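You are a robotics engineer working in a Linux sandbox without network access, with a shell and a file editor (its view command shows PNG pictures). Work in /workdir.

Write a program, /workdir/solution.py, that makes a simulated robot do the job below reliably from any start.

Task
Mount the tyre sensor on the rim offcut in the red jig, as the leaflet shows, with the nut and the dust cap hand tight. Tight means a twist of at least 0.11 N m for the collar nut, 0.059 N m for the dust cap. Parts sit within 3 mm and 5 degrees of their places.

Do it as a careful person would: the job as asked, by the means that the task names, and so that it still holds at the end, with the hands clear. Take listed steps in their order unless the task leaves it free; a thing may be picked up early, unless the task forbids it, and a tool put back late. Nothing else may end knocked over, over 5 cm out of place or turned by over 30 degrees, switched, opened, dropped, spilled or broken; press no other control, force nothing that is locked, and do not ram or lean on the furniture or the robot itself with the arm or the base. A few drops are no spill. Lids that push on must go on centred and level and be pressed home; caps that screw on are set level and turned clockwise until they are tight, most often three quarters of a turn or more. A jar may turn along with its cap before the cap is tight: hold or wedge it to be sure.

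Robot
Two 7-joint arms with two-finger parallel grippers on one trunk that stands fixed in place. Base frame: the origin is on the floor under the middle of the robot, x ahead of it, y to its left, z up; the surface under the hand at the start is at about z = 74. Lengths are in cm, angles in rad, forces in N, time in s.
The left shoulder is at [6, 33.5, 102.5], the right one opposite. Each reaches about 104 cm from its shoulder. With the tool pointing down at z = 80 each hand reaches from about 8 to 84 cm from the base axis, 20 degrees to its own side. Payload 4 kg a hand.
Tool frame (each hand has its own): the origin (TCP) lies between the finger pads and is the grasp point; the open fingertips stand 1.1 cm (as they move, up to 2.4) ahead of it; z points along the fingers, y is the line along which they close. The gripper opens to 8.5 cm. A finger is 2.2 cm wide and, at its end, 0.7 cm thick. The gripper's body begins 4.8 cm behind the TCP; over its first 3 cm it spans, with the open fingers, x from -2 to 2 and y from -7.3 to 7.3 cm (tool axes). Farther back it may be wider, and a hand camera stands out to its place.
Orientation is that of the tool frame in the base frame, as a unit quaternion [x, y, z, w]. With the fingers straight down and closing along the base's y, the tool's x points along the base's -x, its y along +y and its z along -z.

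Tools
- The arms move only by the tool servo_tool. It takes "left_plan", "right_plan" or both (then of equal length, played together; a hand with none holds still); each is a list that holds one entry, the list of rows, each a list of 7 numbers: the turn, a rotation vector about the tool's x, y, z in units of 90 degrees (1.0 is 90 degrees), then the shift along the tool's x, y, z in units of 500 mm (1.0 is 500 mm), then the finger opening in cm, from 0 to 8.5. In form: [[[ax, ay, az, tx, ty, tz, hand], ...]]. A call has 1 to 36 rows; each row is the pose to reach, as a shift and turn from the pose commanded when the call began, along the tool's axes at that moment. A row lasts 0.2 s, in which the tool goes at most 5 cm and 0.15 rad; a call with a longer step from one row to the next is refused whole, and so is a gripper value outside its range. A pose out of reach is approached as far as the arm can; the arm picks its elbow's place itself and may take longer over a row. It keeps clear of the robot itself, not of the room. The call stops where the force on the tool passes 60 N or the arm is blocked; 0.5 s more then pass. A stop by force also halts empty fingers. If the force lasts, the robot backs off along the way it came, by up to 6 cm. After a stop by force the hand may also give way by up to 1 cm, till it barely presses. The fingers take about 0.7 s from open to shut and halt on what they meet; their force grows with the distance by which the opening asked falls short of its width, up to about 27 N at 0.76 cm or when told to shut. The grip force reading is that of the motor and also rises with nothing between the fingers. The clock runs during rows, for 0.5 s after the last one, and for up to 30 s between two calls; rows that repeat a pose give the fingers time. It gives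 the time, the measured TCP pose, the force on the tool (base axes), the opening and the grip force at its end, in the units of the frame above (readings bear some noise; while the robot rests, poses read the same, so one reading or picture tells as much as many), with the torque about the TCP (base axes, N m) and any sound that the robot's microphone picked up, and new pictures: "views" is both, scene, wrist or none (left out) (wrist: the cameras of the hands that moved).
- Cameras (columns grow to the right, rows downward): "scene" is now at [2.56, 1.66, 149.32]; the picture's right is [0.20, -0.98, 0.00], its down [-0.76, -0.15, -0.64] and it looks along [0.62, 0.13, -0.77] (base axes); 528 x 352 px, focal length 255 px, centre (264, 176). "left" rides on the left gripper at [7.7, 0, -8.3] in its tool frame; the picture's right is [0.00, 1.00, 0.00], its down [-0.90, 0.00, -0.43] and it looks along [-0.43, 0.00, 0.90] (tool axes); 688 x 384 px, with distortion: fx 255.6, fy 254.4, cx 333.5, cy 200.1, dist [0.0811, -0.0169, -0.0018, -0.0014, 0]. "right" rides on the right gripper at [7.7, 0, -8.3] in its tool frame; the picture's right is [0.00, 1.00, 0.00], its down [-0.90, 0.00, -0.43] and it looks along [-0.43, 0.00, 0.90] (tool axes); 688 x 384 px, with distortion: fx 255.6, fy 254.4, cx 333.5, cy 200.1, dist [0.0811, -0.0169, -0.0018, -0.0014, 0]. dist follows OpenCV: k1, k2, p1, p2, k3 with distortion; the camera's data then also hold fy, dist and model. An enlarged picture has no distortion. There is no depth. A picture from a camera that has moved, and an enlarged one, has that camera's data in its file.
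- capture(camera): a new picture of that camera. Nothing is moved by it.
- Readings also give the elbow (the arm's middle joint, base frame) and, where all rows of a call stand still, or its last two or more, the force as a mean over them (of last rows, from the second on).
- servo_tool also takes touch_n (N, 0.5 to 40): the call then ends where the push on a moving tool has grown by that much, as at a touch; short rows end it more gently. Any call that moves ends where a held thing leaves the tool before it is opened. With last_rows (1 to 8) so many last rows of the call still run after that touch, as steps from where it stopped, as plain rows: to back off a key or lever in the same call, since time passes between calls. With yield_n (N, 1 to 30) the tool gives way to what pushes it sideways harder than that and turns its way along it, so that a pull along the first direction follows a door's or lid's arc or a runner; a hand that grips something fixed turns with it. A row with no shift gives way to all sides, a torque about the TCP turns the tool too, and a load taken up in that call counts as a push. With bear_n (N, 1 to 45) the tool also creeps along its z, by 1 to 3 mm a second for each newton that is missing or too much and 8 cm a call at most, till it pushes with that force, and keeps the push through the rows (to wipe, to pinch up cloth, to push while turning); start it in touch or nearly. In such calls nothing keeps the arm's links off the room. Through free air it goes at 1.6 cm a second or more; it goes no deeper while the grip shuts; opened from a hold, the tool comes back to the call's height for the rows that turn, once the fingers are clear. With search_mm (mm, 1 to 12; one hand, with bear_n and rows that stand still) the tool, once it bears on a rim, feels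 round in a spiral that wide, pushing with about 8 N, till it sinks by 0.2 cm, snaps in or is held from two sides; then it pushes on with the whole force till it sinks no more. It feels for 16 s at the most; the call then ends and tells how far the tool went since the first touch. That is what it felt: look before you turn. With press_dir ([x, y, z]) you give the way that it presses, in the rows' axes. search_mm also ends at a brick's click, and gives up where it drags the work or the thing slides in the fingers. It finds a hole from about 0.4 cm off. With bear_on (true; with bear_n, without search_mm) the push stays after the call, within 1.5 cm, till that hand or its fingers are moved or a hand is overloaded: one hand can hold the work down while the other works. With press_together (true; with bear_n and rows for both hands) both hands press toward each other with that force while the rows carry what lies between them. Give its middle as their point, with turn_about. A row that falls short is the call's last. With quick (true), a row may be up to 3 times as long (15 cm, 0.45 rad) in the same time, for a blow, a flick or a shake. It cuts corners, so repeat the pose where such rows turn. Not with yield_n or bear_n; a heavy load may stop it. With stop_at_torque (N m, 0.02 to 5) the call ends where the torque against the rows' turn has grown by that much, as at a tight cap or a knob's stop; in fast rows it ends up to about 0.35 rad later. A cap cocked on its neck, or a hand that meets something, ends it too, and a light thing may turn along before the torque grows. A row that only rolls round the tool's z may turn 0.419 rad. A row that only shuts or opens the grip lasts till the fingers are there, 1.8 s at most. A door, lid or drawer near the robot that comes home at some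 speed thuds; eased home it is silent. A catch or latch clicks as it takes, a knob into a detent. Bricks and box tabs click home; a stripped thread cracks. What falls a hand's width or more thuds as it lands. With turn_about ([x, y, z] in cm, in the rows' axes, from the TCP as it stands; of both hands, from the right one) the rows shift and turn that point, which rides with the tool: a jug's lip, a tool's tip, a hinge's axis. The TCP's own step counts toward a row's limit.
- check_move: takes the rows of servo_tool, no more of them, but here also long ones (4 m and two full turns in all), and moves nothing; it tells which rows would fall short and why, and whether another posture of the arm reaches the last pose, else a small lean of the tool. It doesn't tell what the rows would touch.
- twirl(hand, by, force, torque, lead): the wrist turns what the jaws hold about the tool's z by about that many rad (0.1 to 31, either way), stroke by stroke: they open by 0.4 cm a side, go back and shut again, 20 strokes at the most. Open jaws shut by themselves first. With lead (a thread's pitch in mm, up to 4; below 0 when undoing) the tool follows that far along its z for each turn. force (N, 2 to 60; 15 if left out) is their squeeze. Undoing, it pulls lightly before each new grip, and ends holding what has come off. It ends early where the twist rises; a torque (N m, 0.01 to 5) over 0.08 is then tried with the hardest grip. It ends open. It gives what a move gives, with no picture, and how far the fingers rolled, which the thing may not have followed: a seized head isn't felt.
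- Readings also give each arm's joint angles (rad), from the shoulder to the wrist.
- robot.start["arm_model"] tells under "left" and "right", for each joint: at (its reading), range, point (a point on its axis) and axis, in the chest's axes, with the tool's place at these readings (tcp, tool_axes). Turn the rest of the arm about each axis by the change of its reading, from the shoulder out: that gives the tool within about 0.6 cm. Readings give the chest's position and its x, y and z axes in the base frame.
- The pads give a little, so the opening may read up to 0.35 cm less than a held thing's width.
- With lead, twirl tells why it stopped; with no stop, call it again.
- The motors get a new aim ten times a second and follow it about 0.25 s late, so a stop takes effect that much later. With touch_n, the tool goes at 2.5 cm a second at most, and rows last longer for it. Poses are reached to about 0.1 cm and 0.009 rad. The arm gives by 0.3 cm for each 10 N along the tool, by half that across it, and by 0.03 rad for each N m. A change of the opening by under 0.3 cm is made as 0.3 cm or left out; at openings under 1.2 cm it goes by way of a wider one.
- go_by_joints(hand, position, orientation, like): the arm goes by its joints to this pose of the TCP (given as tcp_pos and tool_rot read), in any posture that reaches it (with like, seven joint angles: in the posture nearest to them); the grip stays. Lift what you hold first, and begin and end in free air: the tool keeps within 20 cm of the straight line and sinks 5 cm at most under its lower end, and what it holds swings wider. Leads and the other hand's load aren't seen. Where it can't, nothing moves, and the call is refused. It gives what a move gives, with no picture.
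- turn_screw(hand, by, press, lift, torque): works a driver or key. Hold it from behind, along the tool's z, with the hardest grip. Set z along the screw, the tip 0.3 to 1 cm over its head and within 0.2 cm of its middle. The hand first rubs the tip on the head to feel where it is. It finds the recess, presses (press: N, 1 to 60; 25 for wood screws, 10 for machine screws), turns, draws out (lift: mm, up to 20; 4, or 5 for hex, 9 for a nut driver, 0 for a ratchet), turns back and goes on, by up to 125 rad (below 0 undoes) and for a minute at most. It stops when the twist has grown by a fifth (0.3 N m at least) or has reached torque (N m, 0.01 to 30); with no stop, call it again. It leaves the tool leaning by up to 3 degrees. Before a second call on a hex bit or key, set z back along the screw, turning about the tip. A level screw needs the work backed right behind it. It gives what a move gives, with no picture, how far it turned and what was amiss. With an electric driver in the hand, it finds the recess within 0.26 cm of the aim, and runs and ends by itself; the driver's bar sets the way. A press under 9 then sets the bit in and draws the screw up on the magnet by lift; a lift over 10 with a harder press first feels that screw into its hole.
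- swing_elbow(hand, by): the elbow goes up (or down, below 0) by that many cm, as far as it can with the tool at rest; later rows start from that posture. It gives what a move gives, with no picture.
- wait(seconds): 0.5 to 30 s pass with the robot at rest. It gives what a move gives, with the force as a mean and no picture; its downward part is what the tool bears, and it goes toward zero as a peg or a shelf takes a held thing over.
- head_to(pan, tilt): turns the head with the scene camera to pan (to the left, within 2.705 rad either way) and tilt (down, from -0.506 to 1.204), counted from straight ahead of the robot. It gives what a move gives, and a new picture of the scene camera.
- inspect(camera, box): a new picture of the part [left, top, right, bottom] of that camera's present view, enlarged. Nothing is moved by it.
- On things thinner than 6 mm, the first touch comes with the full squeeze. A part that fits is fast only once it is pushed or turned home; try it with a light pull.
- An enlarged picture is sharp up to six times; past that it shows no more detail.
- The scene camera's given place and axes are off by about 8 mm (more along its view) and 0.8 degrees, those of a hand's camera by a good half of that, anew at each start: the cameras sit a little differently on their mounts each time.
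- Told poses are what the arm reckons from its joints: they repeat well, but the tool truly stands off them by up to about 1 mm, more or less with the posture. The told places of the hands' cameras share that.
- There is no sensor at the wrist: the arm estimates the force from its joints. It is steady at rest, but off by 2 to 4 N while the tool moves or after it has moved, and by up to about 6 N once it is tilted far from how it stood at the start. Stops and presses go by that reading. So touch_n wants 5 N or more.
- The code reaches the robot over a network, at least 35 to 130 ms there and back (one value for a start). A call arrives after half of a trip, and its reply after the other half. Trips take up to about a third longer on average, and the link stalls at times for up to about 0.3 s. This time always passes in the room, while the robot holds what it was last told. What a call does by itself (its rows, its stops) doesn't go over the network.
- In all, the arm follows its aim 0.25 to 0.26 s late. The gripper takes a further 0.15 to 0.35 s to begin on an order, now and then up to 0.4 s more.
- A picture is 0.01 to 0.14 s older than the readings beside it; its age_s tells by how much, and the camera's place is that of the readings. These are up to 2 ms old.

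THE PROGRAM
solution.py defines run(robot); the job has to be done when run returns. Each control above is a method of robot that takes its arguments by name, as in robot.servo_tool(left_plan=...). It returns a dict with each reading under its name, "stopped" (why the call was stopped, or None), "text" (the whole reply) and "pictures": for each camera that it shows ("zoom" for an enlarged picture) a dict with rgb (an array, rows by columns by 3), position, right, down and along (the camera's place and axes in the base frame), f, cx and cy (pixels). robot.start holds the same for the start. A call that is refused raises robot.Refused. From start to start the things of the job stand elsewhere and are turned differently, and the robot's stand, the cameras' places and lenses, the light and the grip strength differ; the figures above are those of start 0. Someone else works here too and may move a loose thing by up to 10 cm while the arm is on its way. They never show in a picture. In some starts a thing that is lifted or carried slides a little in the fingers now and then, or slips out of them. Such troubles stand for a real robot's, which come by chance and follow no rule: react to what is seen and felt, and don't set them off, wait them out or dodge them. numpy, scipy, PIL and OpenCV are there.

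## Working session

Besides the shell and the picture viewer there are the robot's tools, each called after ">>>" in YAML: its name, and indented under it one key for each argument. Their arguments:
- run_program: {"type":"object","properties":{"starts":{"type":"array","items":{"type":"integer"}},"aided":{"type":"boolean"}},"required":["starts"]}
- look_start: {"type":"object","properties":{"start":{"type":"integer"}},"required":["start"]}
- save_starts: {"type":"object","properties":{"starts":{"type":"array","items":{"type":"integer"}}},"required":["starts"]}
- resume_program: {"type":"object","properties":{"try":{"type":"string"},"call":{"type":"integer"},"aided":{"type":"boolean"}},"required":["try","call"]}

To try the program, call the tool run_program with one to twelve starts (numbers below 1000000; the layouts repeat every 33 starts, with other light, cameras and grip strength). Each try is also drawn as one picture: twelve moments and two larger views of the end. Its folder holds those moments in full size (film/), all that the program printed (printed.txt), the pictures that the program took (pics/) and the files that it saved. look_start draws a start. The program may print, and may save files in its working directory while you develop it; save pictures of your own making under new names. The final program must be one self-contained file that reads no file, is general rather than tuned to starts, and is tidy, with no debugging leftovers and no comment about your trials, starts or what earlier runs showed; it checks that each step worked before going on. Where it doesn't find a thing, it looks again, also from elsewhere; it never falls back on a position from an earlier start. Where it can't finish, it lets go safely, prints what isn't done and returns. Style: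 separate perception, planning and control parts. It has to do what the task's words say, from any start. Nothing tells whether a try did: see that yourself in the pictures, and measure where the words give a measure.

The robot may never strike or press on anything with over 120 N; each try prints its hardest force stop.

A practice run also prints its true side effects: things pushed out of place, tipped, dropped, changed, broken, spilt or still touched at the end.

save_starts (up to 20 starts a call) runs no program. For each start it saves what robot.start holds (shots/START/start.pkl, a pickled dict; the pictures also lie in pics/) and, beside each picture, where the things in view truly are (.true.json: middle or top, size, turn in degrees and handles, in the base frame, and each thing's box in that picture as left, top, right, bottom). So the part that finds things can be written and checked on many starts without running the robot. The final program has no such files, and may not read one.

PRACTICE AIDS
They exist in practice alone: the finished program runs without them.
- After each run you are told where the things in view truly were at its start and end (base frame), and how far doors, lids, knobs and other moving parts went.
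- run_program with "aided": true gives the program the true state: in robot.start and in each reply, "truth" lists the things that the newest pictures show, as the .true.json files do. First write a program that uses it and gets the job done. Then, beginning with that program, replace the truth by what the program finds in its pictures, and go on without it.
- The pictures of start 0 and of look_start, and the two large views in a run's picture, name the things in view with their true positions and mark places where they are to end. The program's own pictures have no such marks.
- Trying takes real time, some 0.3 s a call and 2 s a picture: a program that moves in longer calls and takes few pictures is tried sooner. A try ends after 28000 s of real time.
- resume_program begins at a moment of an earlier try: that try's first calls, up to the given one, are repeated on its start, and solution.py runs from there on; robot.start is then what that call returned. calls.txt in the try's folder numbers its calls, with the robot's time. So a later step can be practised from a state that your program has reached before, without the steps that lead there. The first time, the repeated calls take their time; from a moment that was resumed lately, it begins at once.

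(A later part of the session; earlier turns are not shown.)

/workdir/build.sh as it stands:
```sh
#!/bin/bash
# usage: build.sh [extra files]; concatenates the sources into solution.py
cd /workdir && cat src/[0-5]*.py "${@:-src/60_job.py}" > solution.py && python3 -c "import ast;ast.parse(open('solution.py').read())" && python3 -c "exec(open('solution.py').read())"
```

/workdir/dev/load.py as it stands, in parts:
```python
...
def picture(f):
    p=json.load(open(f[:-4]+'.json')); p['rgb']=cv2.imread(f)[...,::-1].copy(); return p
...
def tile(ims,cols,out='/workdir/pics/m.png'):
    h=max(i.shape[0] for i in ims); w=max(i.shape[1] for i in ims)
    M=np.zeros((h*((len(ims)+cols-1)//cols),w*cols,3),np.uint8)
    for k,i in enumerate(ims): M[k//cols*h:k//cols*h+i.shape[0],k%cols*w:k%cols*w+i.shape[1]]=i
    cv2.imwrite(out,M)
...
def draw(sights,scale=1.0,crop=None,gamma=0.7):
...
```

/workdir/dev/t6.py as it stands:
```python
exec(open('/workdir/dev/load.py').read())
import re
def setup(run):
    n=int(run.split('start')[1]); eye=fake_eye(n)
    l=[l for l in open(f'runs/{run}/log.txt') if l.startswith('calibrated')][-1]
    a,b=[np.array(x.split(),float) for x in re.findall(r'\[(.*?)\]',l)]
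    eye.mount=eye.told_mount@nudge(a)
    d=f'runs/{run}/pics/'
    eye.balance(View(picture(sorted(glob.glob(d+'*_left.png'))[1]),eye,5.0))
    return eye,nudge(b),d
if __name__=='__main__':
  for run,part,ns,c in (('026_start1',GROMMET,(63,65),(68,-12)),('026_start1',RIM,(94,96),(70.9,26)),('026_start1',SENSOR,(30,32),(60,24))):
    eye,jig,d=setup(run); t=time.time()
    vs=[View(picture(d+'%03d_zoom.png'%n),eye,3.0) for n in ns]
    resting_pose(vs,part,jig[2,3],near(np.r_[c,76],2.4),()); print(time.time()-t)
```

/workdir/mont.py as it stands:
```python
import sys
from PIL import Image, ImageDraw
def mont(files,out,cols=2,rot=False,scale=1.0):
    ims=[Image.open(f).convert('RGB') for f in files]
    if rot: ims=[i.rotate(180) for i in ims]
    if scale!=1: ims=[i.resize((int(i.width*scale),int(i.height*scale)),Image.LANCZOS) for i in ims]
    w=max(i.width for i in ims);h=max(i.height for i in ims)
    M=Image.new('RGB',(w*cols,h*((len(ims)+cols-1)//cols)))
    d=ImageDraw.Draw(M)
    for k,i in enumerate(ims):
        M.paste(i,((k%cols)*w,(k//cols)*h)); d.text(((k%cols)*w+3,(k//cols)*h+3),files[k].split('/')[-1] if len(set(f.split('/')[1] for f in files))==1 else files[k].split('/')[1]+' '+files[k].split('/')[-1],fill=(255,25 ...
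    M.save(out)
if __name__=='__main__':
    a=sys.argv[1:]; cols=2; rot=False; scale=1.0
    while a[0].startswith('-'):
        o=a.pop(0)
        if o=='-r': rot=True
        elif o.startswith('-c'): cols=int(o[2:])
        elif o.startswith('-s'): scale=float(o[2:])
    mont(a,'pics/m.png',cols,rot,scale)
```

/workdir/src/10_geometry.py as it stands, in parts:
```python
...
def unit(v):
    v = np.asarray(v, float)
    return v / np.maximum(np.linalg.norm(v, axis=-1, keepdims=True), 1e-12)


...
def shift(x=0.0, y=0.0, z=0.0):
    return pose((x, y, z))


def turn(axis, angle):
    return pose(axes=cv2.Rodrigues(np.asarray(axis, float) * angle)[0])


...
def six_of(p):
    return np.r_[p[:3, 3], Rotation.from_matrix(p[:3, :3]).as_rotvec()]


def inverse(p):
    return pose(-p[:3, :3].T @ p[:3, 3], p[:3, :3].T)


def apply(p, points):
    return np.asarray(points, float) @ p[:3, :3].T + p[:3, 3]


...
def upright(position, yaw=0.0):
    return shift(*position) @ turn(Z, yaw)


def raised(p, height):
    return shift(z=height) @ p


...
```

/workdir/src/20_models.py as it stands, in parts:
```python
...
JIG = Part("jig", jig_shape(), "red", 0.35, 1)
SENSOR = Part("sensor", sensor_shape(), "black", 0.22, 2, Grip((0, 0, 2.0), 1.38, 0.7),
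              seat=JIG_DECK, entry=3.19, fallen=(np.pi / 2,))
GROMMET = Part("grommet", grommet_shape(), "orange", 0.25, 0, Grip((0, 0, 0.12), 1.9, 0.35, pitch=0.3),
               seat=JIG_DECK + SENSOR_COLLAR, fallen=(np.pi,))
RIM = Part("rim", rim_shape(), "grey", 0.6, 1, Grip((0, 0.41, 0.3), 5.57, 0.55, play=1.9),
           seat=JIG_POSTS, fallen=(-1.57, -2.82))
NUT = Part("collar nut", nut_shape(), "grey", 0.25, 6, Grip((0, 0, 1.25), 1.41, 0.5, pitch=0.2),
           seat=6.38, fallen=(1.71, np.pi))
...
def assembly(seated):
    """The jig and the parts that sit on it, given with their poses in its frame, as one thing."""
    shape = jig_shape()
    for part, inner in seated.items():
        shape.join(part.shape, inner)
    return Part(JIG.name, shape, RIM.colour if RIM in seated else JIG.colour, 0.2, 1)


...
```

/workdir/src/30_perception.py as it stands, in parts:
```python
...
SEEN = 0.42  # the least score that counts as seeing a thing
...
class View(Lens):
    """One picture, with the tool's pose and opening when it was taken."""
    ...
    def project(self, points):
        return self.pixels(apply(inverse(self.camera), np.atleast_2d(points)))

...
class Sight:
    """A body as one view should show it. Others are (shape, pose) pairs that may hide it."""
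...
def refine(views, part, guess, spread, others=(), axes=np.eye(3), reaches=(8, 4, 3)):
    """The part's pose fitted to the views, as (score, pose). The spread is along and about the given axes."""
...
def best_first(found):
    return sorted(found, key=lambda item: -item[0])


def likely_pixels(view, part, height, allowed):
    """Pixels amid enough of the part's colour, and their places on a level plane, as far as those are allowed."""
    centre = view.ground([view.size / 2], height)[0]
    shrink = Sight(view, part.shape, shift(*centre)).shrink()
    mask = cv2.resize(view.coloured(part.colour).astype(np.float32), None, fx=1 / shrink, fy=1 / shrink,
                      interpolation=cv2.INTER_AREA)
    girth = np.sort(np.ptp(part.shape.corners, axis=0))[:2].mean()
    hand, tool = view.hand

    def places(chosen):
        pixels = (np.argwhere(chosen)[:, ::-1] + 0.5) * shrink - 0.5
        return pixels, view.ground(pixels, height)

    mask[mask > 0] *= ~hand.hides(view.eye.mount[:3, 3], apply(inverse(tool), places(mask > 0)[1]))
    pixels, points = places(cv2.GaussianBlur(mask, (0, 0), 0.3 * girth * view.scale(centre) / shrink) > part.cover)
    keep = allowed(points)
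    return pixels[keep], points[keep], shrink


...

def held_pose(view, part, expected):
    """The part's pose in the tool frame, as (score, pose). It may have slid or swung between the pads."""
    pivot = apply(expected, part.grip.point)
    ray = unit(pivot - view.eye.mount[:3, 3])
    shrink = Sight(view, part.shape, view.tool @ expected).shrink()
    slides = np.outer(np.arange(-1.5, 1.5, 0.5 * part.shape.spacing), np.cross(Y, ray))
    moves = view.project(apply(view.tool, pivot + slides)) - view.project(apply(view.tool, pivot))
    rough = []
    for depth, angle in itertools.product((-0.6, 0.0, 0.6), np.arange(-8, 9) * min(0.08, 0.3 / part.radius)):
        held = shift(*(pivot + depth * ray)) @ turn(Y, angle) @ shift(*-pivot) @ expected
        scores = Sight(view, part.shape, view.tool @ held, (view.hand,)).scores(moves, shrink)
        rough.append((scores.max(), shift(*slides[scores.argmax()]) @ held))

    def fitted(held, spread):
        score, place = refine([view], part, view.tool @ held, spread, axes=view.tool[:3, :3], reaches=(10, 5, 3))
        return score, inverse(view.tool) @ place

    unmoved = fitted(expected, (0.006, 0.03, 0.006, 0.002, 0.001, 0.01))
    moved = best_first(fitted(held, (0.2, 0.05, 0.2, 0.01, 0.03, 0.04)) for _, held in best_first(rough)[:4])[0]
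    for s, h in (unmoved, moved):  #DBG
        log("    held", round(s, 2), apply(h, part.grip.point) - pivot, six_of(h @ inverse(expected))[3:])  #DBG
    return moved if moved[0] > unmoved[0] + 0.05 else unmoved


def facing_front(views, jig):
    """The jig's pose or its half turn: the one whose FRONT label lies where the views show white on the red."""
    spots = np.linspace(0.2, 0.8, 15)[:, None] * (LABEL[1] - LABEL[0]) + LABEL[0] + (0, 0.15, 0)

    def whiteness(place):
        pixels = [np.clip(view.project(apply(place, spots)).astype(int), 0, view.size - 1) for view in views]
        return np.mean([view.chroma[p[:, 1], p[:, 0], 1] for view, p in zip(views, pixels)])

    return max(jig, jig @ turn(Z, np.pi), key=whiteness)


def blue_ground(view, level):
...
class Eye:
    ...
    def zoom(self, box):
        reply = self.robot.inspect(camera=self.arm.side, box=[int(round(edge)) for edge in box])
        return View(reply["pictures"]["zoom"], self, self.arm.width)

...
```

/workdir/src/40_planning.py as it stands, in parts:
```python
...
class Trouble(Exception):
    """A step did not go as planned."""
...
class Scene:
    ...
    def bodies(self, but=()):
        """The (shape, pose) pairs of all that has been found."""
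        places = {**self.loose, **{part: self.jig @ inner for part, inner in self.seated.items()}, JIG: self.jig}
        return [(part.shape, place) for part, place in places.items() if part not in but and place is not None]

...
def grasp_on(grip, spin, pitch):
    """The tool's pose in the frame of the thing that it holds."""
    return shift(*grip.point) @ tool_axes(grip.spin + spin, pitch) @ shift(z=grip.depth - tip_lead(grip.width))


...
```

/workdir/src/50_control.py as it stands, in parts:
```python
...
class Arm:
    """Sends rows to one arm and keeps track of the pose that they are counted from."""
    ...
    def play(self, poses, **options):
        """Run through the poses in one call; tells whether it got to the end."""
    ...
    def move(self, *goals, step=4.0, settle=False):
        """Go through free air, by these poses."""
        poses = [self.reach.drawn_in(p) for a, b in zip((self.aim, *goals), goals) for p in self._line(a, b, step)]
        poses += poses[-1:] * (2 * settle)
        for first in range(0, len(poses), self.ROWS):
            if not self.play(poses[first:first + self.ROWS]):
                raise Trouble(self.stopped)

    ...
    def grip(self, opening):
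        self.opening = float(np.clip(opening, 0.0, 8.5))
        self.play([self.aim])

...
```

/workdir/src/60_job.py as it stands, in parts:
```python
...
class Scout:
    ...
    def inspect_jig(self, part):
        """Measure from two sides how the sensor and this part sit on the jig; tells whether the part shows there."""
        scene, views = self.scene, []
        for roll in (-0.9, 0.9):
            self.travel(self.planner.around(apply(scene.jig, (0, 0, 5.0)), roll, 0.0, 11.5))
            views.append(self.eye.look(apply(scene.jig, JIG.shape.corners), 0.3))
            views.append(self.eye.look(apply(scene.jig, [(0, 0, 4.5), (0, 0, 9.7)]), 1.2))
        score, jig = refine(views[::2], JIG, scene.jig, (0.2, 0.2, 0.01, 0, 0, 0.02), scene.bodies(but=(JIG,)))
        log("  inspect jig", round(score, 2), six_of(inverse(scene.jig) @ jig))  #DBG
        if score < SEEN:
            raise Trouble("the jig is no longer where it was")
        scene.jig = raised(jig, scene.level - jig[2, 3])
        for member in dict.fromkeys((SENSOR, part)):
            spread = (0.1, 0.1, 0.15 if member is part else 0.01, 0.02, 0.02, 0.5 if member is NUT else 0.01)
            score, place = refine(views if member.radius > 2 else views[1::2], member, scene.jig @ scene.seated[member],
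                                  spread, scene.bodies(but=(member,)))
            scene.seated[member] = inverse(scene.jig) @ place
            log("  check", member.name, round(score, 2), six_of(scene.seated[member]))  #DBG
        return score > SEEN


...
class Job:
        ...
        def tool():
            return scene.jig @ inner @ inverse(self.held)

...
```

>>> run_program:
  starts: [1,12]

```text
start 1: the program ran to its end; ended at 164 s after 115 calls; force stops 0; side effects: rim grommet is still touched; picture: runs/028_start1/film.png
truly, at the start (base frame, cm): valve jig middle [66.2, 7.3, 78.3], turned -18.0 degrees; upright tyre sensor middle [60.0, 24.0, 78.7], turned -90.0 degrees; sealing grommet middle [68.0, -12.0, 76.3], turned -90.0 degrees; wheel rim offcut middle [70.9, 26.0, 76.9], turned -90.0 degrees; collar nut middle [59.3, -10.2, 76.0], turned 140.0 degrees; dust cap middle [50.8, -11.8, 75.9], turned -101.0 degrees; blue parts board middle [63.0, 4.0, 75.1], turned -90.0 degrees
truly, at the end (base frame, cm): valve jig middle [66.2, 7.3, 78.3], turned -18.0 degrees; upright tyre sensor middle [66.2, 7.3, 80.5], turned -18.0 degrees; sealing grommet middle [65.7, 7.4, 85.1], turned -85.0 degrees; wheel rim offcut middle [70.9, 26.0, 76.9], turned -90.0 degrees; collar nut middle [59.3, -10.2, 76.0], turned 140.0 degrees; dust cap middle [50.8, -11.8, 75.9], turned -101.0 degrees; blue parts board middle [63.0, 4.0, 75.1], turned -90.0 degrees; valve mount leaflet middle [89.8, 4.0, 87.3], turned -90.0 degrees

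start 12: the program ran to its end; ended at 216 s after 131 calls; force stops 0; side effects: rim nut is still touched; picture: runs/028_start12/film.png
truly, at the start (base frame, cm): valve jig middle [70.3, -0.7, 78.3], turned -113.0 degrees; upright tyre sensor middle [65.0, 19.0, 78.7], turned -90.0 degrees; sealing grommet middle [73.0, -17.0, 76.3], turned -90.0 degrees; wheel rim offcut middle [75.9, 21.0, 76.9], turned -90.0 degrees; collar nut middle [66.0, -23.1, 76.0], turned 83.0 degrees; dust cap middle [62.7, 9.1, 75.9], turned -77.0 degrees; blue parts board middle [68.0, -1.0, 75.1], turned -90.0 degrees
truly, at the end (base frame, cm): valve jig middle [68.7, 0.0, 78.3], turned -112.0 degrees; upright tyre sensor middle [68.7, 0.0, 80.5], turned 69.0 degrees; sealing grommet middle [68.7, 0.0, 80.5], turned -177.0 degrees; wheel rim offcut middle [69.2, -0.2, 81.4], turned -112.0 degrees; collar nut middle [68.8, 0.2, 85.5], turned 68.0 degrees; blue parts board middle [68.0, -1.0, 75.1], turned -90.0 degrees; valve mount leaflet middle [94.8, -1.0, 87.3], turned -90.0 degrees
```

```bash
cd /workdir && grep -A200 "CHECK sensor" runs/028_start1/log.txt | grep -v "slack" | cut -c1-150 | head -50; echo; grep -A200 "CHECK grommet" runs/028_start12/log.txt | grep -v slack| cut -c1-150 | head -60
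```

```text
CHECK sensor True
  stereo grommet 0.0 0.85 422 183 [ 67.956 -12.001   0.841  -0.004  -0.009   0.001]
  stereo grommet 3.14 0.89 271 129 [ 67.957 -11.996   1.07    3.126   0.     -0.011]
  pre-grasp 0.81 [-0.042  0.016 -0.004  0.     0.     0.   ] [ 67.38  -11.678  78.03   -0.15   -0.26    2.619]
  lowered -0.05 [ 1.4  2.2 -0.1]
  gripped 1.89 [-0.018 -0.007  0.047  0.001 -0.001  0.001] [ 1.4  2.2 -0.1]
placing grommet 1.76 [65.502  7.439 82.142 -0.093 -0.284  2.821]
    held 0.76 [ 0.008 -0.032  0.005] [-0.    -0.    -0.003]
    held 0.76 [-0.38  -0.011  0.475] [-0.011 -0.275 -0.048]
  jig 0.81 [-0.013  0.029  0.003  0.     0.     0.001]
    held 0.72 [ 0.002 -0.008  0.002] [-0.    -0.    -0.003]
    held 0.78 [-0.385  0.021  0.467] [-0.011 -0.315 -0.042]
  jig 0.73 [-0.022 -0.012  0.004  0.     0.     0.   ]
    held 0.66 [ 0.003 -0.     0.002] [0.    0.    0.001]
    held 0.72 [ 0.289  0.    -0.303] [-0.004 -0.04  -0.032]
  jig 0.72 [ 0.005 -0.002 -0.001  0.     0.     0.002]
    held 0.74 [ 0.001 -0.01   0.001] [0. 0. 0.]
    held 0.74 [-0.001 -0.008  0.008] [0.001 0.007 0.001]
  jig 0.7 [-0.018 -0.036  0.001  0.     0.     0.001]
  hover off by [-0.021  0.043  0.021  0.001  0.003 -0.   ]
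  lowered 3.18 [-0.3  0.9  3. ]
  part above its seat by 2.68
    held 0.7 [0.001 0.013 0.001] [-0.     0.    -0.003]
    held 0.72 [ 0.047  0.012 -0.082] [-0.002 -0.044 -0.022]
  jig 0.69 [-0.002  0.044  0.001  0.     0.    -0.001]
  hover off by [-0.086  0.036 -0.015 -0.006 -0.009 -0.001]
  lowered 3.11 [-0.3  2.9  0.5]
  part above its seat by 2.61
    held 0.73 [ 0.    -0.001 -0.   ] [-0.     0.    -0.002]
    held 0.73 [-0.02   0.012 -0.008] [ 0.005 -0.098  0.032]
  jig 0.69 [0.014 0.004 0.001 0.    0.    0.002]
  hover off by [-0.049  0.055 -0.014  0.004 -0.002 -0.004]
  lowered 3.08 [0.6 2.8 2.4]
  part above its seat by 2.58
    held 0.72 [-0.     0.003  0.   ] [-0.     0.    -0.003]
    held 0.72 [ 0.009  0.01  -0.038] [ 0.004 -0.079  0.034]
  jig 0.69 [ 0.017 -0.001  0.     0.     0.    -0.001]
  hover off by [-0.024  0.008  0.073 -0.004 -0.003 -0.005]
  lowered 2.51 [1.  1.8 0.7]
  part above its seat by 2.01
    held 0.72 [0.002 0.    0.001] [-0.     0.    -0.002]
    held 0.72 [ 0.078 -0.009 -0.11 ] [0.003 0.022 0.029]
  jig 0.68 [-0.007 -0.017  0.001  0.     0.     0.   ]
  hover off by [-0.182  0.065 -0.065  0.001 -0.009  0.001]
  lowered 3.11 [-0.7  4.2  1.7]
  part above its seat by 2.61
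    held 0.72 [0.    0.001 0.   ] [-0.     0.    -0.001]
    held 0.72 [ 0.002  0.006 -0.036] [ 0.004 -0.075  0.036]
  jig 0.67 [-0.03  -0.001  0.001  0.     0.     0.001]
  hover off by [ 0.038 -0.018 -0.004 -0.002  0.003  0.   ]

CHECK grommet True
  stereo rim 0.0 0.94 694 362 [75.446 21.04   0.895  0.006  0.001 -1.573]
  stereo rim -1.57 0.72 554 164 [77.76  21.046  1.815 -1.189  1.185 -1.231]
  stereo rim -2.82 0.72 529 157 [75.652 21.049  2.43  -2.145 -2.138  0.183]
  pre-grasp 0.87 [-0.004 -0.    -0.005  0.     0.     0.001] [75.856 21.33  77.758 -0.2    0.     1.57 ]
  lowered -0.08 [0.4 0.7 1. ]
  gripped 5.6 [-0.015 -0.024  0.026  0.003 -0.002 -0.002] [ 0.4  2.1 -0.9]
placing rim 0.75 [69.172  0.111 82.09  -0.185  0.071  1.193]
    held 0.77 [ 0.003 -0.039 -0.001] [ 0.    -0.     0.003]
    held 0.78 [ 0.025 -0.041 -0.064] [ 0.004 -0.009  0.004]
  jig 0.75 [-0.005  0.058  0.006  0.     0.     0.001]
    held 0.76 [0.004 0.007 0.   ] [-0.    -0.     0.001]
    held 0.76 [ 0.021  0.01  -0.011] [-0.003 -0.011 -0.001]
  hover off by [-0.019  0.01  -0.037  0.     0.     0.004]
  lowered 0.64 [-0.9  0.2  0.3]
  part above its seat by 0.14
  inspect jig 0.5 [ 0.025 -0.06   0.007  0.     0.    -0.001]
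  check sensor 0.59 [-0.087 -0.02   1.787 -0.     0.006  0.004]
  check rim 0.79 [0.04  0.148 5.721 0.081 0.003 0.001]
CHECK rim False
  stereo collar nut 0.0 0.82 526 210 [ 65.95  -23.096   0.039  -0.01    0.007   0.934]
  stereo collar nut 1.71 0.2 512 -114 [ 66.244 -24.049   0.458   0.213  -2.286  -1.933]
  stereo collar nut 3.14 0.44 369 7 [ 65.842 -23.17    1.332   2.798   1.391  -0.003]
  pre-grasp 0.89 [-0.029  0.028  0.004  0.     0.    -0.017] [ 64.951 -22.977  78.132  -0.068  -0.516   3.011]
  lowered -0.03 [-0.1  0.7  0.5]
  gripped 1.41 [ 0.003 -0.019  0.027 -0.    -0.001 -0.002] [ 0.9 -0.3  0.2]
placing collar nut 1.61 [67.795  0.371 84.448 -0.193 -0.482  2.763]
    held 0.51 [ 0.005 -0.004  0.003] [-0.001  0.    -0.009]
    held 0.85 [0.05  0.004 0.045] [ 0.    -0.027  0.001]
  jig 0.53 [-0.099  0.06  -0.003  0.     0.     0.   ]
    held 0.88 [-0.     0.001 -0.001] [-0.  0. -0.]
    held 0.84 [ 0.012 -0.012 -0.003] [0.012 0.015 0.021]
  jig 0.47 [-0.014 -0.033  0.     0.     0.     0.004]
TROUBLE the jig is no longer where it was 1.41 [67.74  0.56 87.5 ]
```

```bash
cd /workdir && ls runs/028_start1/pics | grep png | sed -n 29,36p | tr '\n' ' ';  ls runs/028_start12/pics | grep png | tail -16 | tr '\n' ' '; cat > dev/t7.py <<'EOF'
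exec(open('/workdir/dev/t6.py').read().split("if __name__")[0])
eye,jig,d=setup('028_start1')
fs=[f for f in sorted(glob.glob(d+'*zoom.png'))]
held=inverse(grasp_on(GROMMET.grip,0,0.3)); held=shift(0.01,-0.03,0.0)@held
ims=[]
for f in fs[29:33:2]:
    v=View(picture(f),eye,1.89); print(f)
    s,h=held_pose(v,GROMMET,held)
    ims.append(draw([Sight(v,GROMMET.shape,v.tool@held,(v.hand,))],1.3,(380,380),0.5))
    ims.append(draw([Sight(v,GROMMET.shape,v.tool@h,(v.hand,))],1.3,(380,380),0.5))
fs=sorted(glob.glob('runs/028_start12/pics/*zoom.png'))
for f in fs[-11:-7]:
    ims.append(cv2.resize(cv2.imread(f)[::-1,::-1][:,152:536],(380,380)))
tile(ims,4)
EOF
rm -f pics/m.png; python3 dev/t7.py
```

```text
069_zoom.png 076_zoom.png 077_zoom.png 080_zoom.png 081_zoom.png 083_zoom.png 084_zoom.png 087_zoom.png 114_zoom.png 120_zoom.png 121_zoom.png 124_zoom.png 132_zoom.png 133_zoom.png 136_zoom.png 137_zoom.png 139_zoom.png 141_zoom.png 144_zoom.png 149_zoom.png 150_zoom.png 154_zoom.png 155_zoom.png 157_left.png runs/028_start1/pics/083_zoom.png
    held 0.76 [0.002 0.006 0.001] [-0.     0.    -0.002]
    held 0.72 [-0.058  0.013  0.102] [ 0.001 -0.335  0.002]
runs/028_start1/pics/087_zoom.png
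    held 0.78 [0.002 0.006 0.001] [-0.     0.    -0.001]
    held 0.73 [-0.083  0.008  0.137] [-0.009 -0.333 -0.033]
```

View /workdir/pics/m.png

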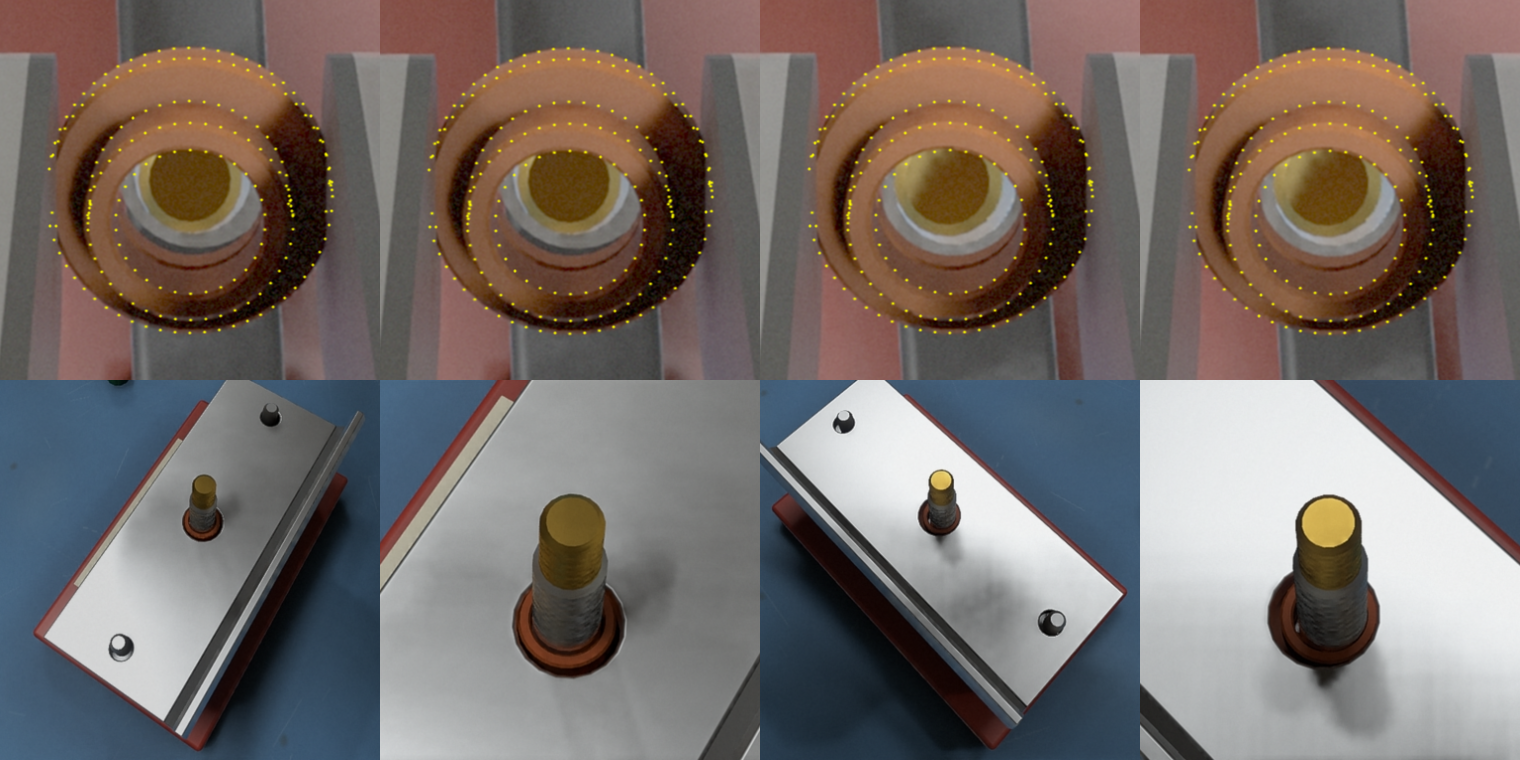

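```bash
cd /workdir && grep -A16 "placing rim" runs/028_start12/log.txt | tail -n 11 | cut -c1-130; grep -n "" runs/028_start12/calls.txt | sed -n 100,118p | tr '\n' ';'
```

```text
  hover off by [-0.019  0.01  -0.037  0.     0.     0.004]
      slack 17 [ 0.176 -0.021 -0.63   0.002  0.001  0.004] [-0.8  1.3  0.5] stopped in row 17 (left hand): the force on the tool c
      slack 4 [ 0.181 -0.056 -0.618  0.002  0.001  0.004] [-0.9  0.2  0.3] stopped in row 4 (left hand): the force on the tool cha
  lowered 0.64 [-0.9  0.2  0.3]
  part above its seat by 0.14
  inspect jig 0.5 [ 0.025 -0.06   0.007  0.     0.    -0.001]
  check sensor 0.59 [-0.087 -0.02   1.787 -0.     0.006  0.004]
  check rim 0.79 [0.04  0.148 5.721 0.081 0.003 0.001]
CHECK rim False
  stereo collar nut 0.0 0.82 526 210 [ 65.95  -23.096   0.039  -0.01    0.007   0.934]
  stereo collar nut 1.71 0.2 512 -114 [ 66.244 -24.049   0.458   0.213  -2.286  -1.933]
100:100 172.7 s servo_tool;101:101 174.3 s servo_tool;102:102 174.4 s inspect;103:103 175.8 s servo_tool;104:104 179.8 s servo_tool;105:105 181.4 s servo_tool;106:106 183.0 s servo_tool;107:107 184.2 s servo_tool;108:108 186.9 s servo_tool;109:109 187.0 s inspect;110:110 187.2 s inspect;111:111 190.8 s servo_tool;112:112 190.9 s inspect;113:113 191.1 s inspect;114:114 194.7 s servo_tool;115:115 194.9 s inspect;116:116 196.7 s servo_tool;117:117 196.8 s inspect;118:118 200.9 s servo_tool;
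```

```bash
cd /workdir && cat > dev/head.py <<'EOF'
def log(*items):
    np.set_printoptions(precision=3, suppress=True, linewidth=200)
    if items and 'slack' in str(items[0]): return
    with open("log.txt", "a") as out:
        print(*items, file=out)
EOF
cat > dev/e_rim.py <<'EOF'
def run(robot):
    arm=Arm(robot,'left'); arm.opening=0.0
    top=arm.pose; seat=raised(top,-4.25)
    pic=robot.capture(camera='left')['pictures']['left']
    arm.move(raised(seat,1.0),step=0.4,settle=True)
    for dz in (0.7,0.5,0.35,0.2,0.05,-0.1,-0.25,-0.4,-0.55):
        arm.play([raised(seat,dz)]*3)
        log(dz,(arm.pose-seat)[:3,3],six_of(inverse(seat)@arm.pose)[3:],arm.force,arm.width)
        if dz in (0.7,0.05,-0.55): robot.inspect(camera='left',box=[184,90,504,270])
    for k in range(2):
        arm.play([shift(0.12*np.cos(a),0.12*np.sin(a),-0.45)@seat for a in np.arange(16)*np.pi/4]+[raised(seat,-0.45)]*2)
        log('wiggle',(arm.pose-seat)[:3,3],six_of(inverse(seat)@arm.pose)[3:],arm.force,arm.width)
    robot.inspect(camera='left',box=[184,90,504,270])
    arm.play([raised(seat,-0.05)]*2)
    arm.grip(7.5)
    robot.inspect(camera='left',box=[184,90,504,270])
    arm.move(raised(seat,5),step=1)
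EOF
./build.sh dev/head.py dev/e_rim.py
```

```text
(no output)
```

>>> resume_program:
  try: "028_start12"
  call: 103

```text
start 12: the program ran to its end; ended at 205 s after 21 calls; force stops 0; side effects: none; picture: runs/029_start12/film.png
truly, at the start (base frame, cm): valve jig middle [70.3, -0.7, 78.3], turned -113.0 degrees; upright tyre sensor middle [65.0, 19.0, 78.7], turned -90.0 degrees; sealing grommet middle [73.0, -17.0, 76.3], turned -90.0 degrees; wheel rim offcut middle [75.9, 21.0, 76.9], turned -90.0 degrees; collar nut middle [66.0, -23.1, 76.0], turned 83.0 degrees; dust cap middle [62.7, 9.1, 75.9], turned -77.0 degrees; blue parts board middle [68.0, -1.0, 75.1], turned -90.0 degrees
truly, at the end (base frame, cm): valve jig middle [68.8, 0.0, 78.3], turned -112.0 degrees; upright tyre sensor middle [68.7, 0.0, 80.5], turned 69.0 degrees; sealing grommet middle [68.8, 0.0, 80.5], turned -177.0 degrees; wheel rim offcut middle [69.2, -0.2, 81.4], turned -112.0 degrees; collar nut middle [66.0, -23.1, 76.0], turned 83.0 degrees; dust cap middle [62.7, 9.1, 75.9], turned -77.0 degrees; blue parts board middle [68.0, -1.0, 75.1], turned -90.0 degrees; valve mount leaflet middle [94.8, -1.0, 87.3], turned -90.0 degrees
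```

```bash
cd /workdir && cat runs/029_start12/log.txt; rm -f pics/m.png; python3 mont.py -r -c3 -s0.75 $(ls runs/029_start12/pics/*zoom.png | tail -5) $(ls runs/029_start12/film/* | tail -1)
```

```text
0.7 [ 0.02 -0.04  0.67] [0. 0. 0.] [ 0.8  2.2 -1.1] 5.6
0.5 [-0.01 -0.03  0.48] [0. 0. 0.] [ 1.3  1.6 -1.5] 5.6
0.35 [ 0.01 -0.04  0.36] [0. 0. 0.] [ 0.8  2.3 -1.5] 5.6
0.2 [ 0.   -0.05  0.18] [0. 0. 0.] [ 0.5  2.7 -1.6] 5.6
0.05 [0.02 0.05 0.11] [ 0.002  0.001 -0.001] [1.3 1.8 0.7] 5.6
-0.1 [0.03 0.04 0.11] [ 0.005  0.    -0.001] [0.3 2.6 3.4] 5.6
-0.25 [0.06 0.03 0.11] [ 0.005  0.    -0.001] [0.6 2.5 4.5] 5.6
-0.4 [0.06 0.03 0.11] [ 0.005  0.    -0.001] [1.8 2.1 6.5] 5.6
-0.55 [0.06 0.03 0.11] [ 0.005  0.    -0.001] [1.5 2.4 7.8] 5.6
wiggle [0.11 0.02 0.12] [ 0.004  0.002 -0.002] [ 0.6  2.7 14.6] 5.6
wiggle [0.11 0.01 0.11] [ 0.004  0.005 -0.002] [ 0.8  2.6 14.7] 5.6
```

View /workdir/pics/m.png

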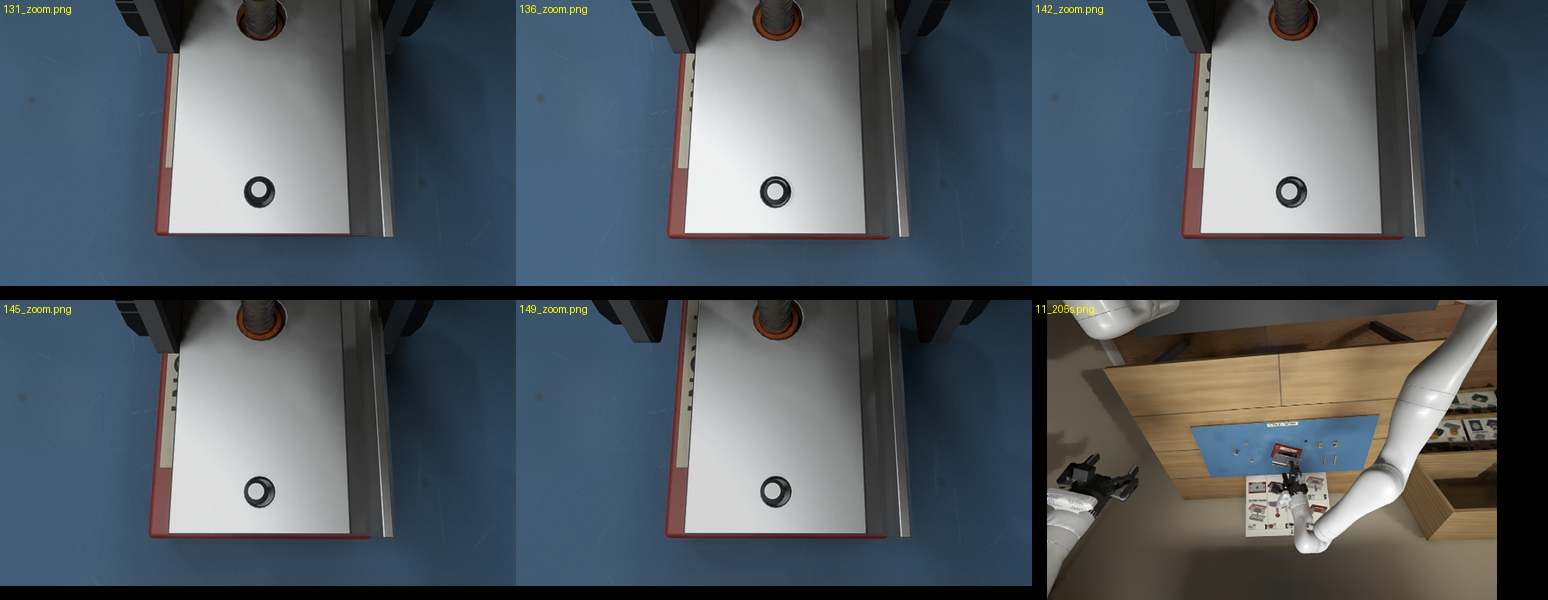

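```bash
cd /workdir && grep -E "jig" runs/028_start12/log.txt | cut -c1-100 | head -20; cat > dev/t8.py <<'EOF'
exec(open('/workdir/dev/t6.py').read().split("if __name__")[0])
eye,jig,d=setup('028_start12')
vs=[View(picture(d+'%03d_zoom.png'%n),eye,7.5) for n in (132,136)]
jig=upright((68.68,0.03,jig[2,3]),np.radians(-112))
seated={SENSOR:shift(z=1.8),GROMMET:shift(z=5.0),RIM:shift(z=5.25)}
s,j=refine(vs,assembly(seated),jig,(0.2,0.2,0.01,0,0,0.02),reaches=(12,6,3)); print(s,six_of(j))
ims=[draw([Sight(v,assembly(seated).shape,j,(v.hand,))],1.8,(700,690)) for v in vs]
for sp in (0.02,0.05,0.15):
    s,r=refine(vs,RIM,j@seated[RIM],(0.1,0.1,sp,0.02,0.02,0.01),[(JIG.shape,j)]); print(s,six_of(inverse(j)@r))
tile(ims,2)
EOF
rm -f pics/m.png; python3 dev/t8.py
```

```text
slide jig [-0.198 -2.25   0.     0.     0.     0.   ] Grip(point=(-5.1, 0, 4.5), width=1.6, depth=0.
  jig 0.75 [ 0.01  -0.02   0.015  0.     0.     0.001]
  jig 0.78 [-0.036  0.048  0.018  0.     0.     0.023]
  jig 0.85 [ 0.035 -0.01   0.005  0.     0.    -0.002]
  jig 0.84 [ 0.012  0.023  0.006  0.     0.    -0.003]
  inspect jig 0.81 [-0.044 -0.003  0.003  0.     0.     0.003]
  jig 0.78 [-0.004  0.015  0.005  0.     0.     0.002]
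  jig 0.75 [-0.01  -0.01   0.003  0.     0.     0.   ]
  inspect jig 0.82 [ 0.05  -0.004  0.007  0.     0.    -0.001]
  jig 0.75 [-0.005  0.058  0.006  0.     0.     0.001]
  inspect jig 0.5 [ 0.025 -0.06   0.007  0.     0.    -0.001]
  jig 0.53 [-0.099  0.06  -0.003  0.     0.     0.   ]
  jig 0.47 [-0.014 -0.033  0.     0.     0.     0.004]
TROUBLE the jig is no longer where it was 1.41 [67.74  0.56 87.5 ]
0.8192967176437378 [68.74  -0.093 75.17  -0.    -0.    -1.948]
0.89879310131073 [ 0.006 -0.016  5.278 -0.023  0.001 -0.002]
0.8935908079147339 [ 0.006 -0.013  5.294 -0.022  0.001 -0.002]
0.8948701024055481 [ 0.006 -0.012  5.3   -0.021  0.001 -0.002]
```

View /workdir/pics/m.png

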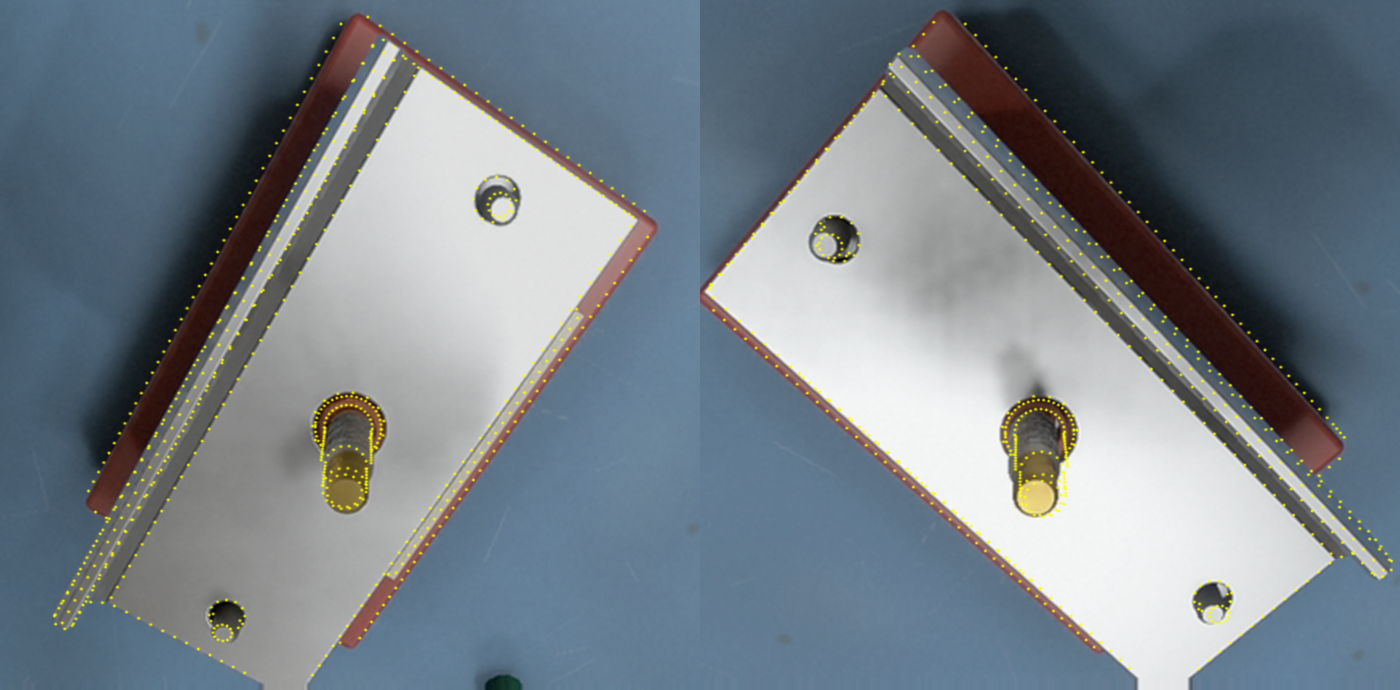

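```bash
cd /workdir && python3 - <<'EOF'
def sub(f,a,b):
    s=open(f).read(); assert s.count(a)==1,(f,a,s.count(a)); open(f,'w').write(s.replace(a,b))
p='src/30_perception.py'
sub(p,'''def likely_pixels(''','''def refine_widely(views, part, guess, spread, others=()):
    """The best of the fits that start at the guess and a spread away from it, each way."""
    steps = [np.zeros(3)] + [side * step for step in np.diag(spread[:3]) if step.max() > 0.05 for side in (-1, 1)]
    return best_first(refine(views, part, shift(*step) @ guess, spread, others) for step in steps)[0]


def likely_pixels(''')
s=open(p).read()
a=s.index('def held_pose('); b=s.index('def facing_front(')
s=s[:a]+'''def held_pose(view, part, expected):
    """The part's pose in the tool frame, as (score, pose). It may have slid or swung between the pads.

    One view tells little about a slide along the line of sight or a swing, so those have to earn their place.
    """
    pivot = apply(expected, part.grip.point)
    ray = unit((pivot - view.eye.mount[:3, 3]) * (1, 0, 1))
    axes = np.stack([np.cross(Y, ray), Y, ray], axis=1)

    def merit(item):
        score, held = item
        depth = (apply(held, part.grip.point) - pivot) @ ray
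        return score - 0.25 * (abs(depth) + abs(six_of(held @ inverse(expected))[4]))

    def fitted(held, spread):
        score, place = refine([view], part, view.tool @ held, spread, (), view.tool[:3, :3] @ axes, (10, 5, 3))
        return score, inverse(view.tool) @ place

    shrink = Sight(view, part.shape, view.tool @ expected).shrink()
    slides = np.outer(np.arange(-1.5, 1.5, 0.5 * part.shape.spacing), axes[:, 0])
    moves = view.project(apply(view.tool, pivot + slides)) - view.project(apply(view.tool, pivot))
    rough = []
    for depth, angle in itertools.product((-0.6, -0.3, 0.0, 0.3, 0.6), np.arange(-8, 9) * min(0.08, 0.3 / part.radius)):
        held = shift(*(pivot + depth * ray)) @ turn(Y, angle) @ shift(*-pivot) @ expected
        scores = Sight(view, part.shape, view.tool @ held, (view.hand,)).scores(moves, shrink)
        rough.append((scores.max(), shift(*slides[scores.argmax()]) @ held))
    found = [fitted(expected, (0.01, 0.03, 0.004, 0.002, 0.001, 0.01))]
    found += [fitted(held, (0.1, 0.05, 0.1, 0.01, 0.02, 0.04)) for _, held in sorted(rough, key=merit)[-4:]]
    for s, h in (found[0], max(found[1:], key=merit)):  #DBG
        log("    held", round(s, 2), round(merit((s, h)), 2), apply(h, part.grip.point) - pivot, six_of(h @ inverse(expected))[3:])  #DBG
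    best = max(found, key=merit)
    return best if merit(best) > merit(found[0]) + 0.04 else found[0]


'''+s[b:]
open(p,'w').write(s)
j='src/60_job.py'
s=open(j).read()
a=s.index('        score, jig = refine(views[::2], JIG'); b=s.index('\n\n# =====',a)
s=s[:a]+'''        score, jig = refine_widely(views[::2], JIG, scene.jig, (0.1, 0.1, 0.01, 0, 0, 0.02), scene.bodies(but=(JIG,)))
        log("  inspect jig", round(score, 2), six_of(inverse(scene.jig) @ jig))  #DBG
        if score < SEEN:
            raise Trouble("the jig is no longer where it was")
        scene.jig = raised(jig, scene.level - jig[2, 3])
        scores = {}
        for member, inner in reversed(scene.seated.items()):
            if member is part or member.radius > 2:
                spread = (0.1, 0.1, 0.15 if member is part else 0.01, 0.02, 0.02, 0.5 if member is NUT else 0.01)
                scores[member], place = refine_widely(views[::2] if member is RIM else views, member, scene.jig @ inner,
                                                      spread, scene.bodies(but=(member,)))
                scene.seated[member] = inverse(scene.jig) @ place
                log("  check", member.name, round(scores[member], 2), six_of(scene.seated[member]))  #DBG
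        return scores[part] > SEEN
'''+s[b:]
open(j,'w').write(s)
EOF
./build.sh
```

```text
(no output)
```

>>> run_program:
  starts: [1,12]

```text
start 1: the program crashed; ended at 271 s after 132 calls; force stops 0; side effects: none; picture: runs/030_start1/film.png
truly, at the start (base frame, cm): valve jig middle [66.2, 7.3, 78.3], turned -18.0 degrees; upright tyre sensor middle [60.0, 24.0, 78.7], turned -90.0 degrees; sealing grommet middle [68.0, -12.0, 76.3], turned -90.0 degrees; wheel rim offcut middle [70.9, 26.0, 76.9], turned -90.0 degrees; collar nut middle [59.3, -10.2, 76.0], turned 140.0 degrees; dust cap middle [50.8, -11.8, 75.9], turned -101.0 degrees; blue parts board middle [63.0, 4.0, 75.1], turned -90.0 degrees
truly, at the end (base frame, cm): valve jig middle [66.2, 7.3, 78.3], turned -18.0 degrees; upright tyre sensor middle [66.2, 7.3, 80.5], turned -18.0 degrees; sealing grommet middle [66.2, 7.4, 80.5], turned -86.0 degrees; wheel rim offcut middle [66.3, 7.8, 81.4], turned -18.0 degrees; collar nut middle [66.2, 7.3, 82.2], turned -114.0 degrees; dust cap middle [50.8, -11.8, 75.9], turned -101.0 degrees; blue parts board middle [63.0, 4.0, 75.1], turned -90.0 degrees; valve mount leaflet middle [89.8, 4.0, 87.3], turned -90.0 degrees
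Traceback (most recent call last):
  File "solution.py", line 1463, in run
    Job(robot).do()
    ~~~~~~~~~~~~~^^
  File "solution.py", line 1451, in do
    self.tighten(part)
    ~~~~~~~~~~~~^^^^^^
  File "solution.py", line 1413, in tighten
    arm.move(grasp_at(min(travel, turns * thread.lead / 10)), settle=True)
    ~~~~~~~~^^^^^^^^^^^^^^^^^^^^^^^^^^^^^^^^^^^^^^^^^^^^^^^^^^^^^^^^^^^^^^
  File "solution.py", line 1091, in move
    if not self.play(poses[first:first + self.ROWS]):
           ~~~~~~~~~^^^^^^^^^^^^^^^^^^^^^^^^^^^^^^^^
  File "solution.py", line 1068, in play
    self._read(self.robot.servo_tool(**{self.side + "_plan": [rows]}, views="none", **options))
               ~~~~~~~~~~~~~~~~~~~~~^^^^^^^^^^^^^^^^^^^^^^^^^^^^^^^^^^^^^^^^^^^^^^^^^^^^^^^^^^
Refused: row 1 steps farther than a row can; nothing moved

start 12: the program ran to its end; ended at 169 s after 96 calls; force stops 0; side effects: rim offcut is still touched; picture: runs/030_start12/film.png
truly, at the start (base frame, cm): valve jig middle [70.3, -0.7, 78.3], turned -113.0 degrees; upright tyre sensor middle [65.0, 19.0, 78.7], turned -90.0 degrees; sealing grommet middle [73.0, -17.0, 76.3], turned -90.0 degrees; wheel rim offcut middle [75.9, 21.0, 76.9], turned -90.0 degrees; collar nut middle [66.0, -23.1, 76.0], turned 83.0 degrees; dust cap middle [62.7, 9.1, 75.9], turned -77.0 degrees; blue parts board middle [68.0, -1.0, 75.1], turned -90.0 degrees
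truly, at the end (base frame, cm): valve jig middle [68.8, 0.1, 78.3], turned -112.0 degrees; upright tyre sensor middle [68.8, 0.2, 80.5], turned -112.0 degrees; wheel rim offcut middle [75.9, 21.0, 79.4], turned -90.0 degrees; collar nut middle [66.0, -23.1, 76.0], turned 83.0 degrees; dust cap middle [62.7, 9.1, 75.9], turned -77.0 degrees; blue parts board middle [68.0, -1.0, 75.1], turned -90.0 degrees; valve mount leaflet middle [94.8, -1.0, 87.3], turned -90.0 degrees
```

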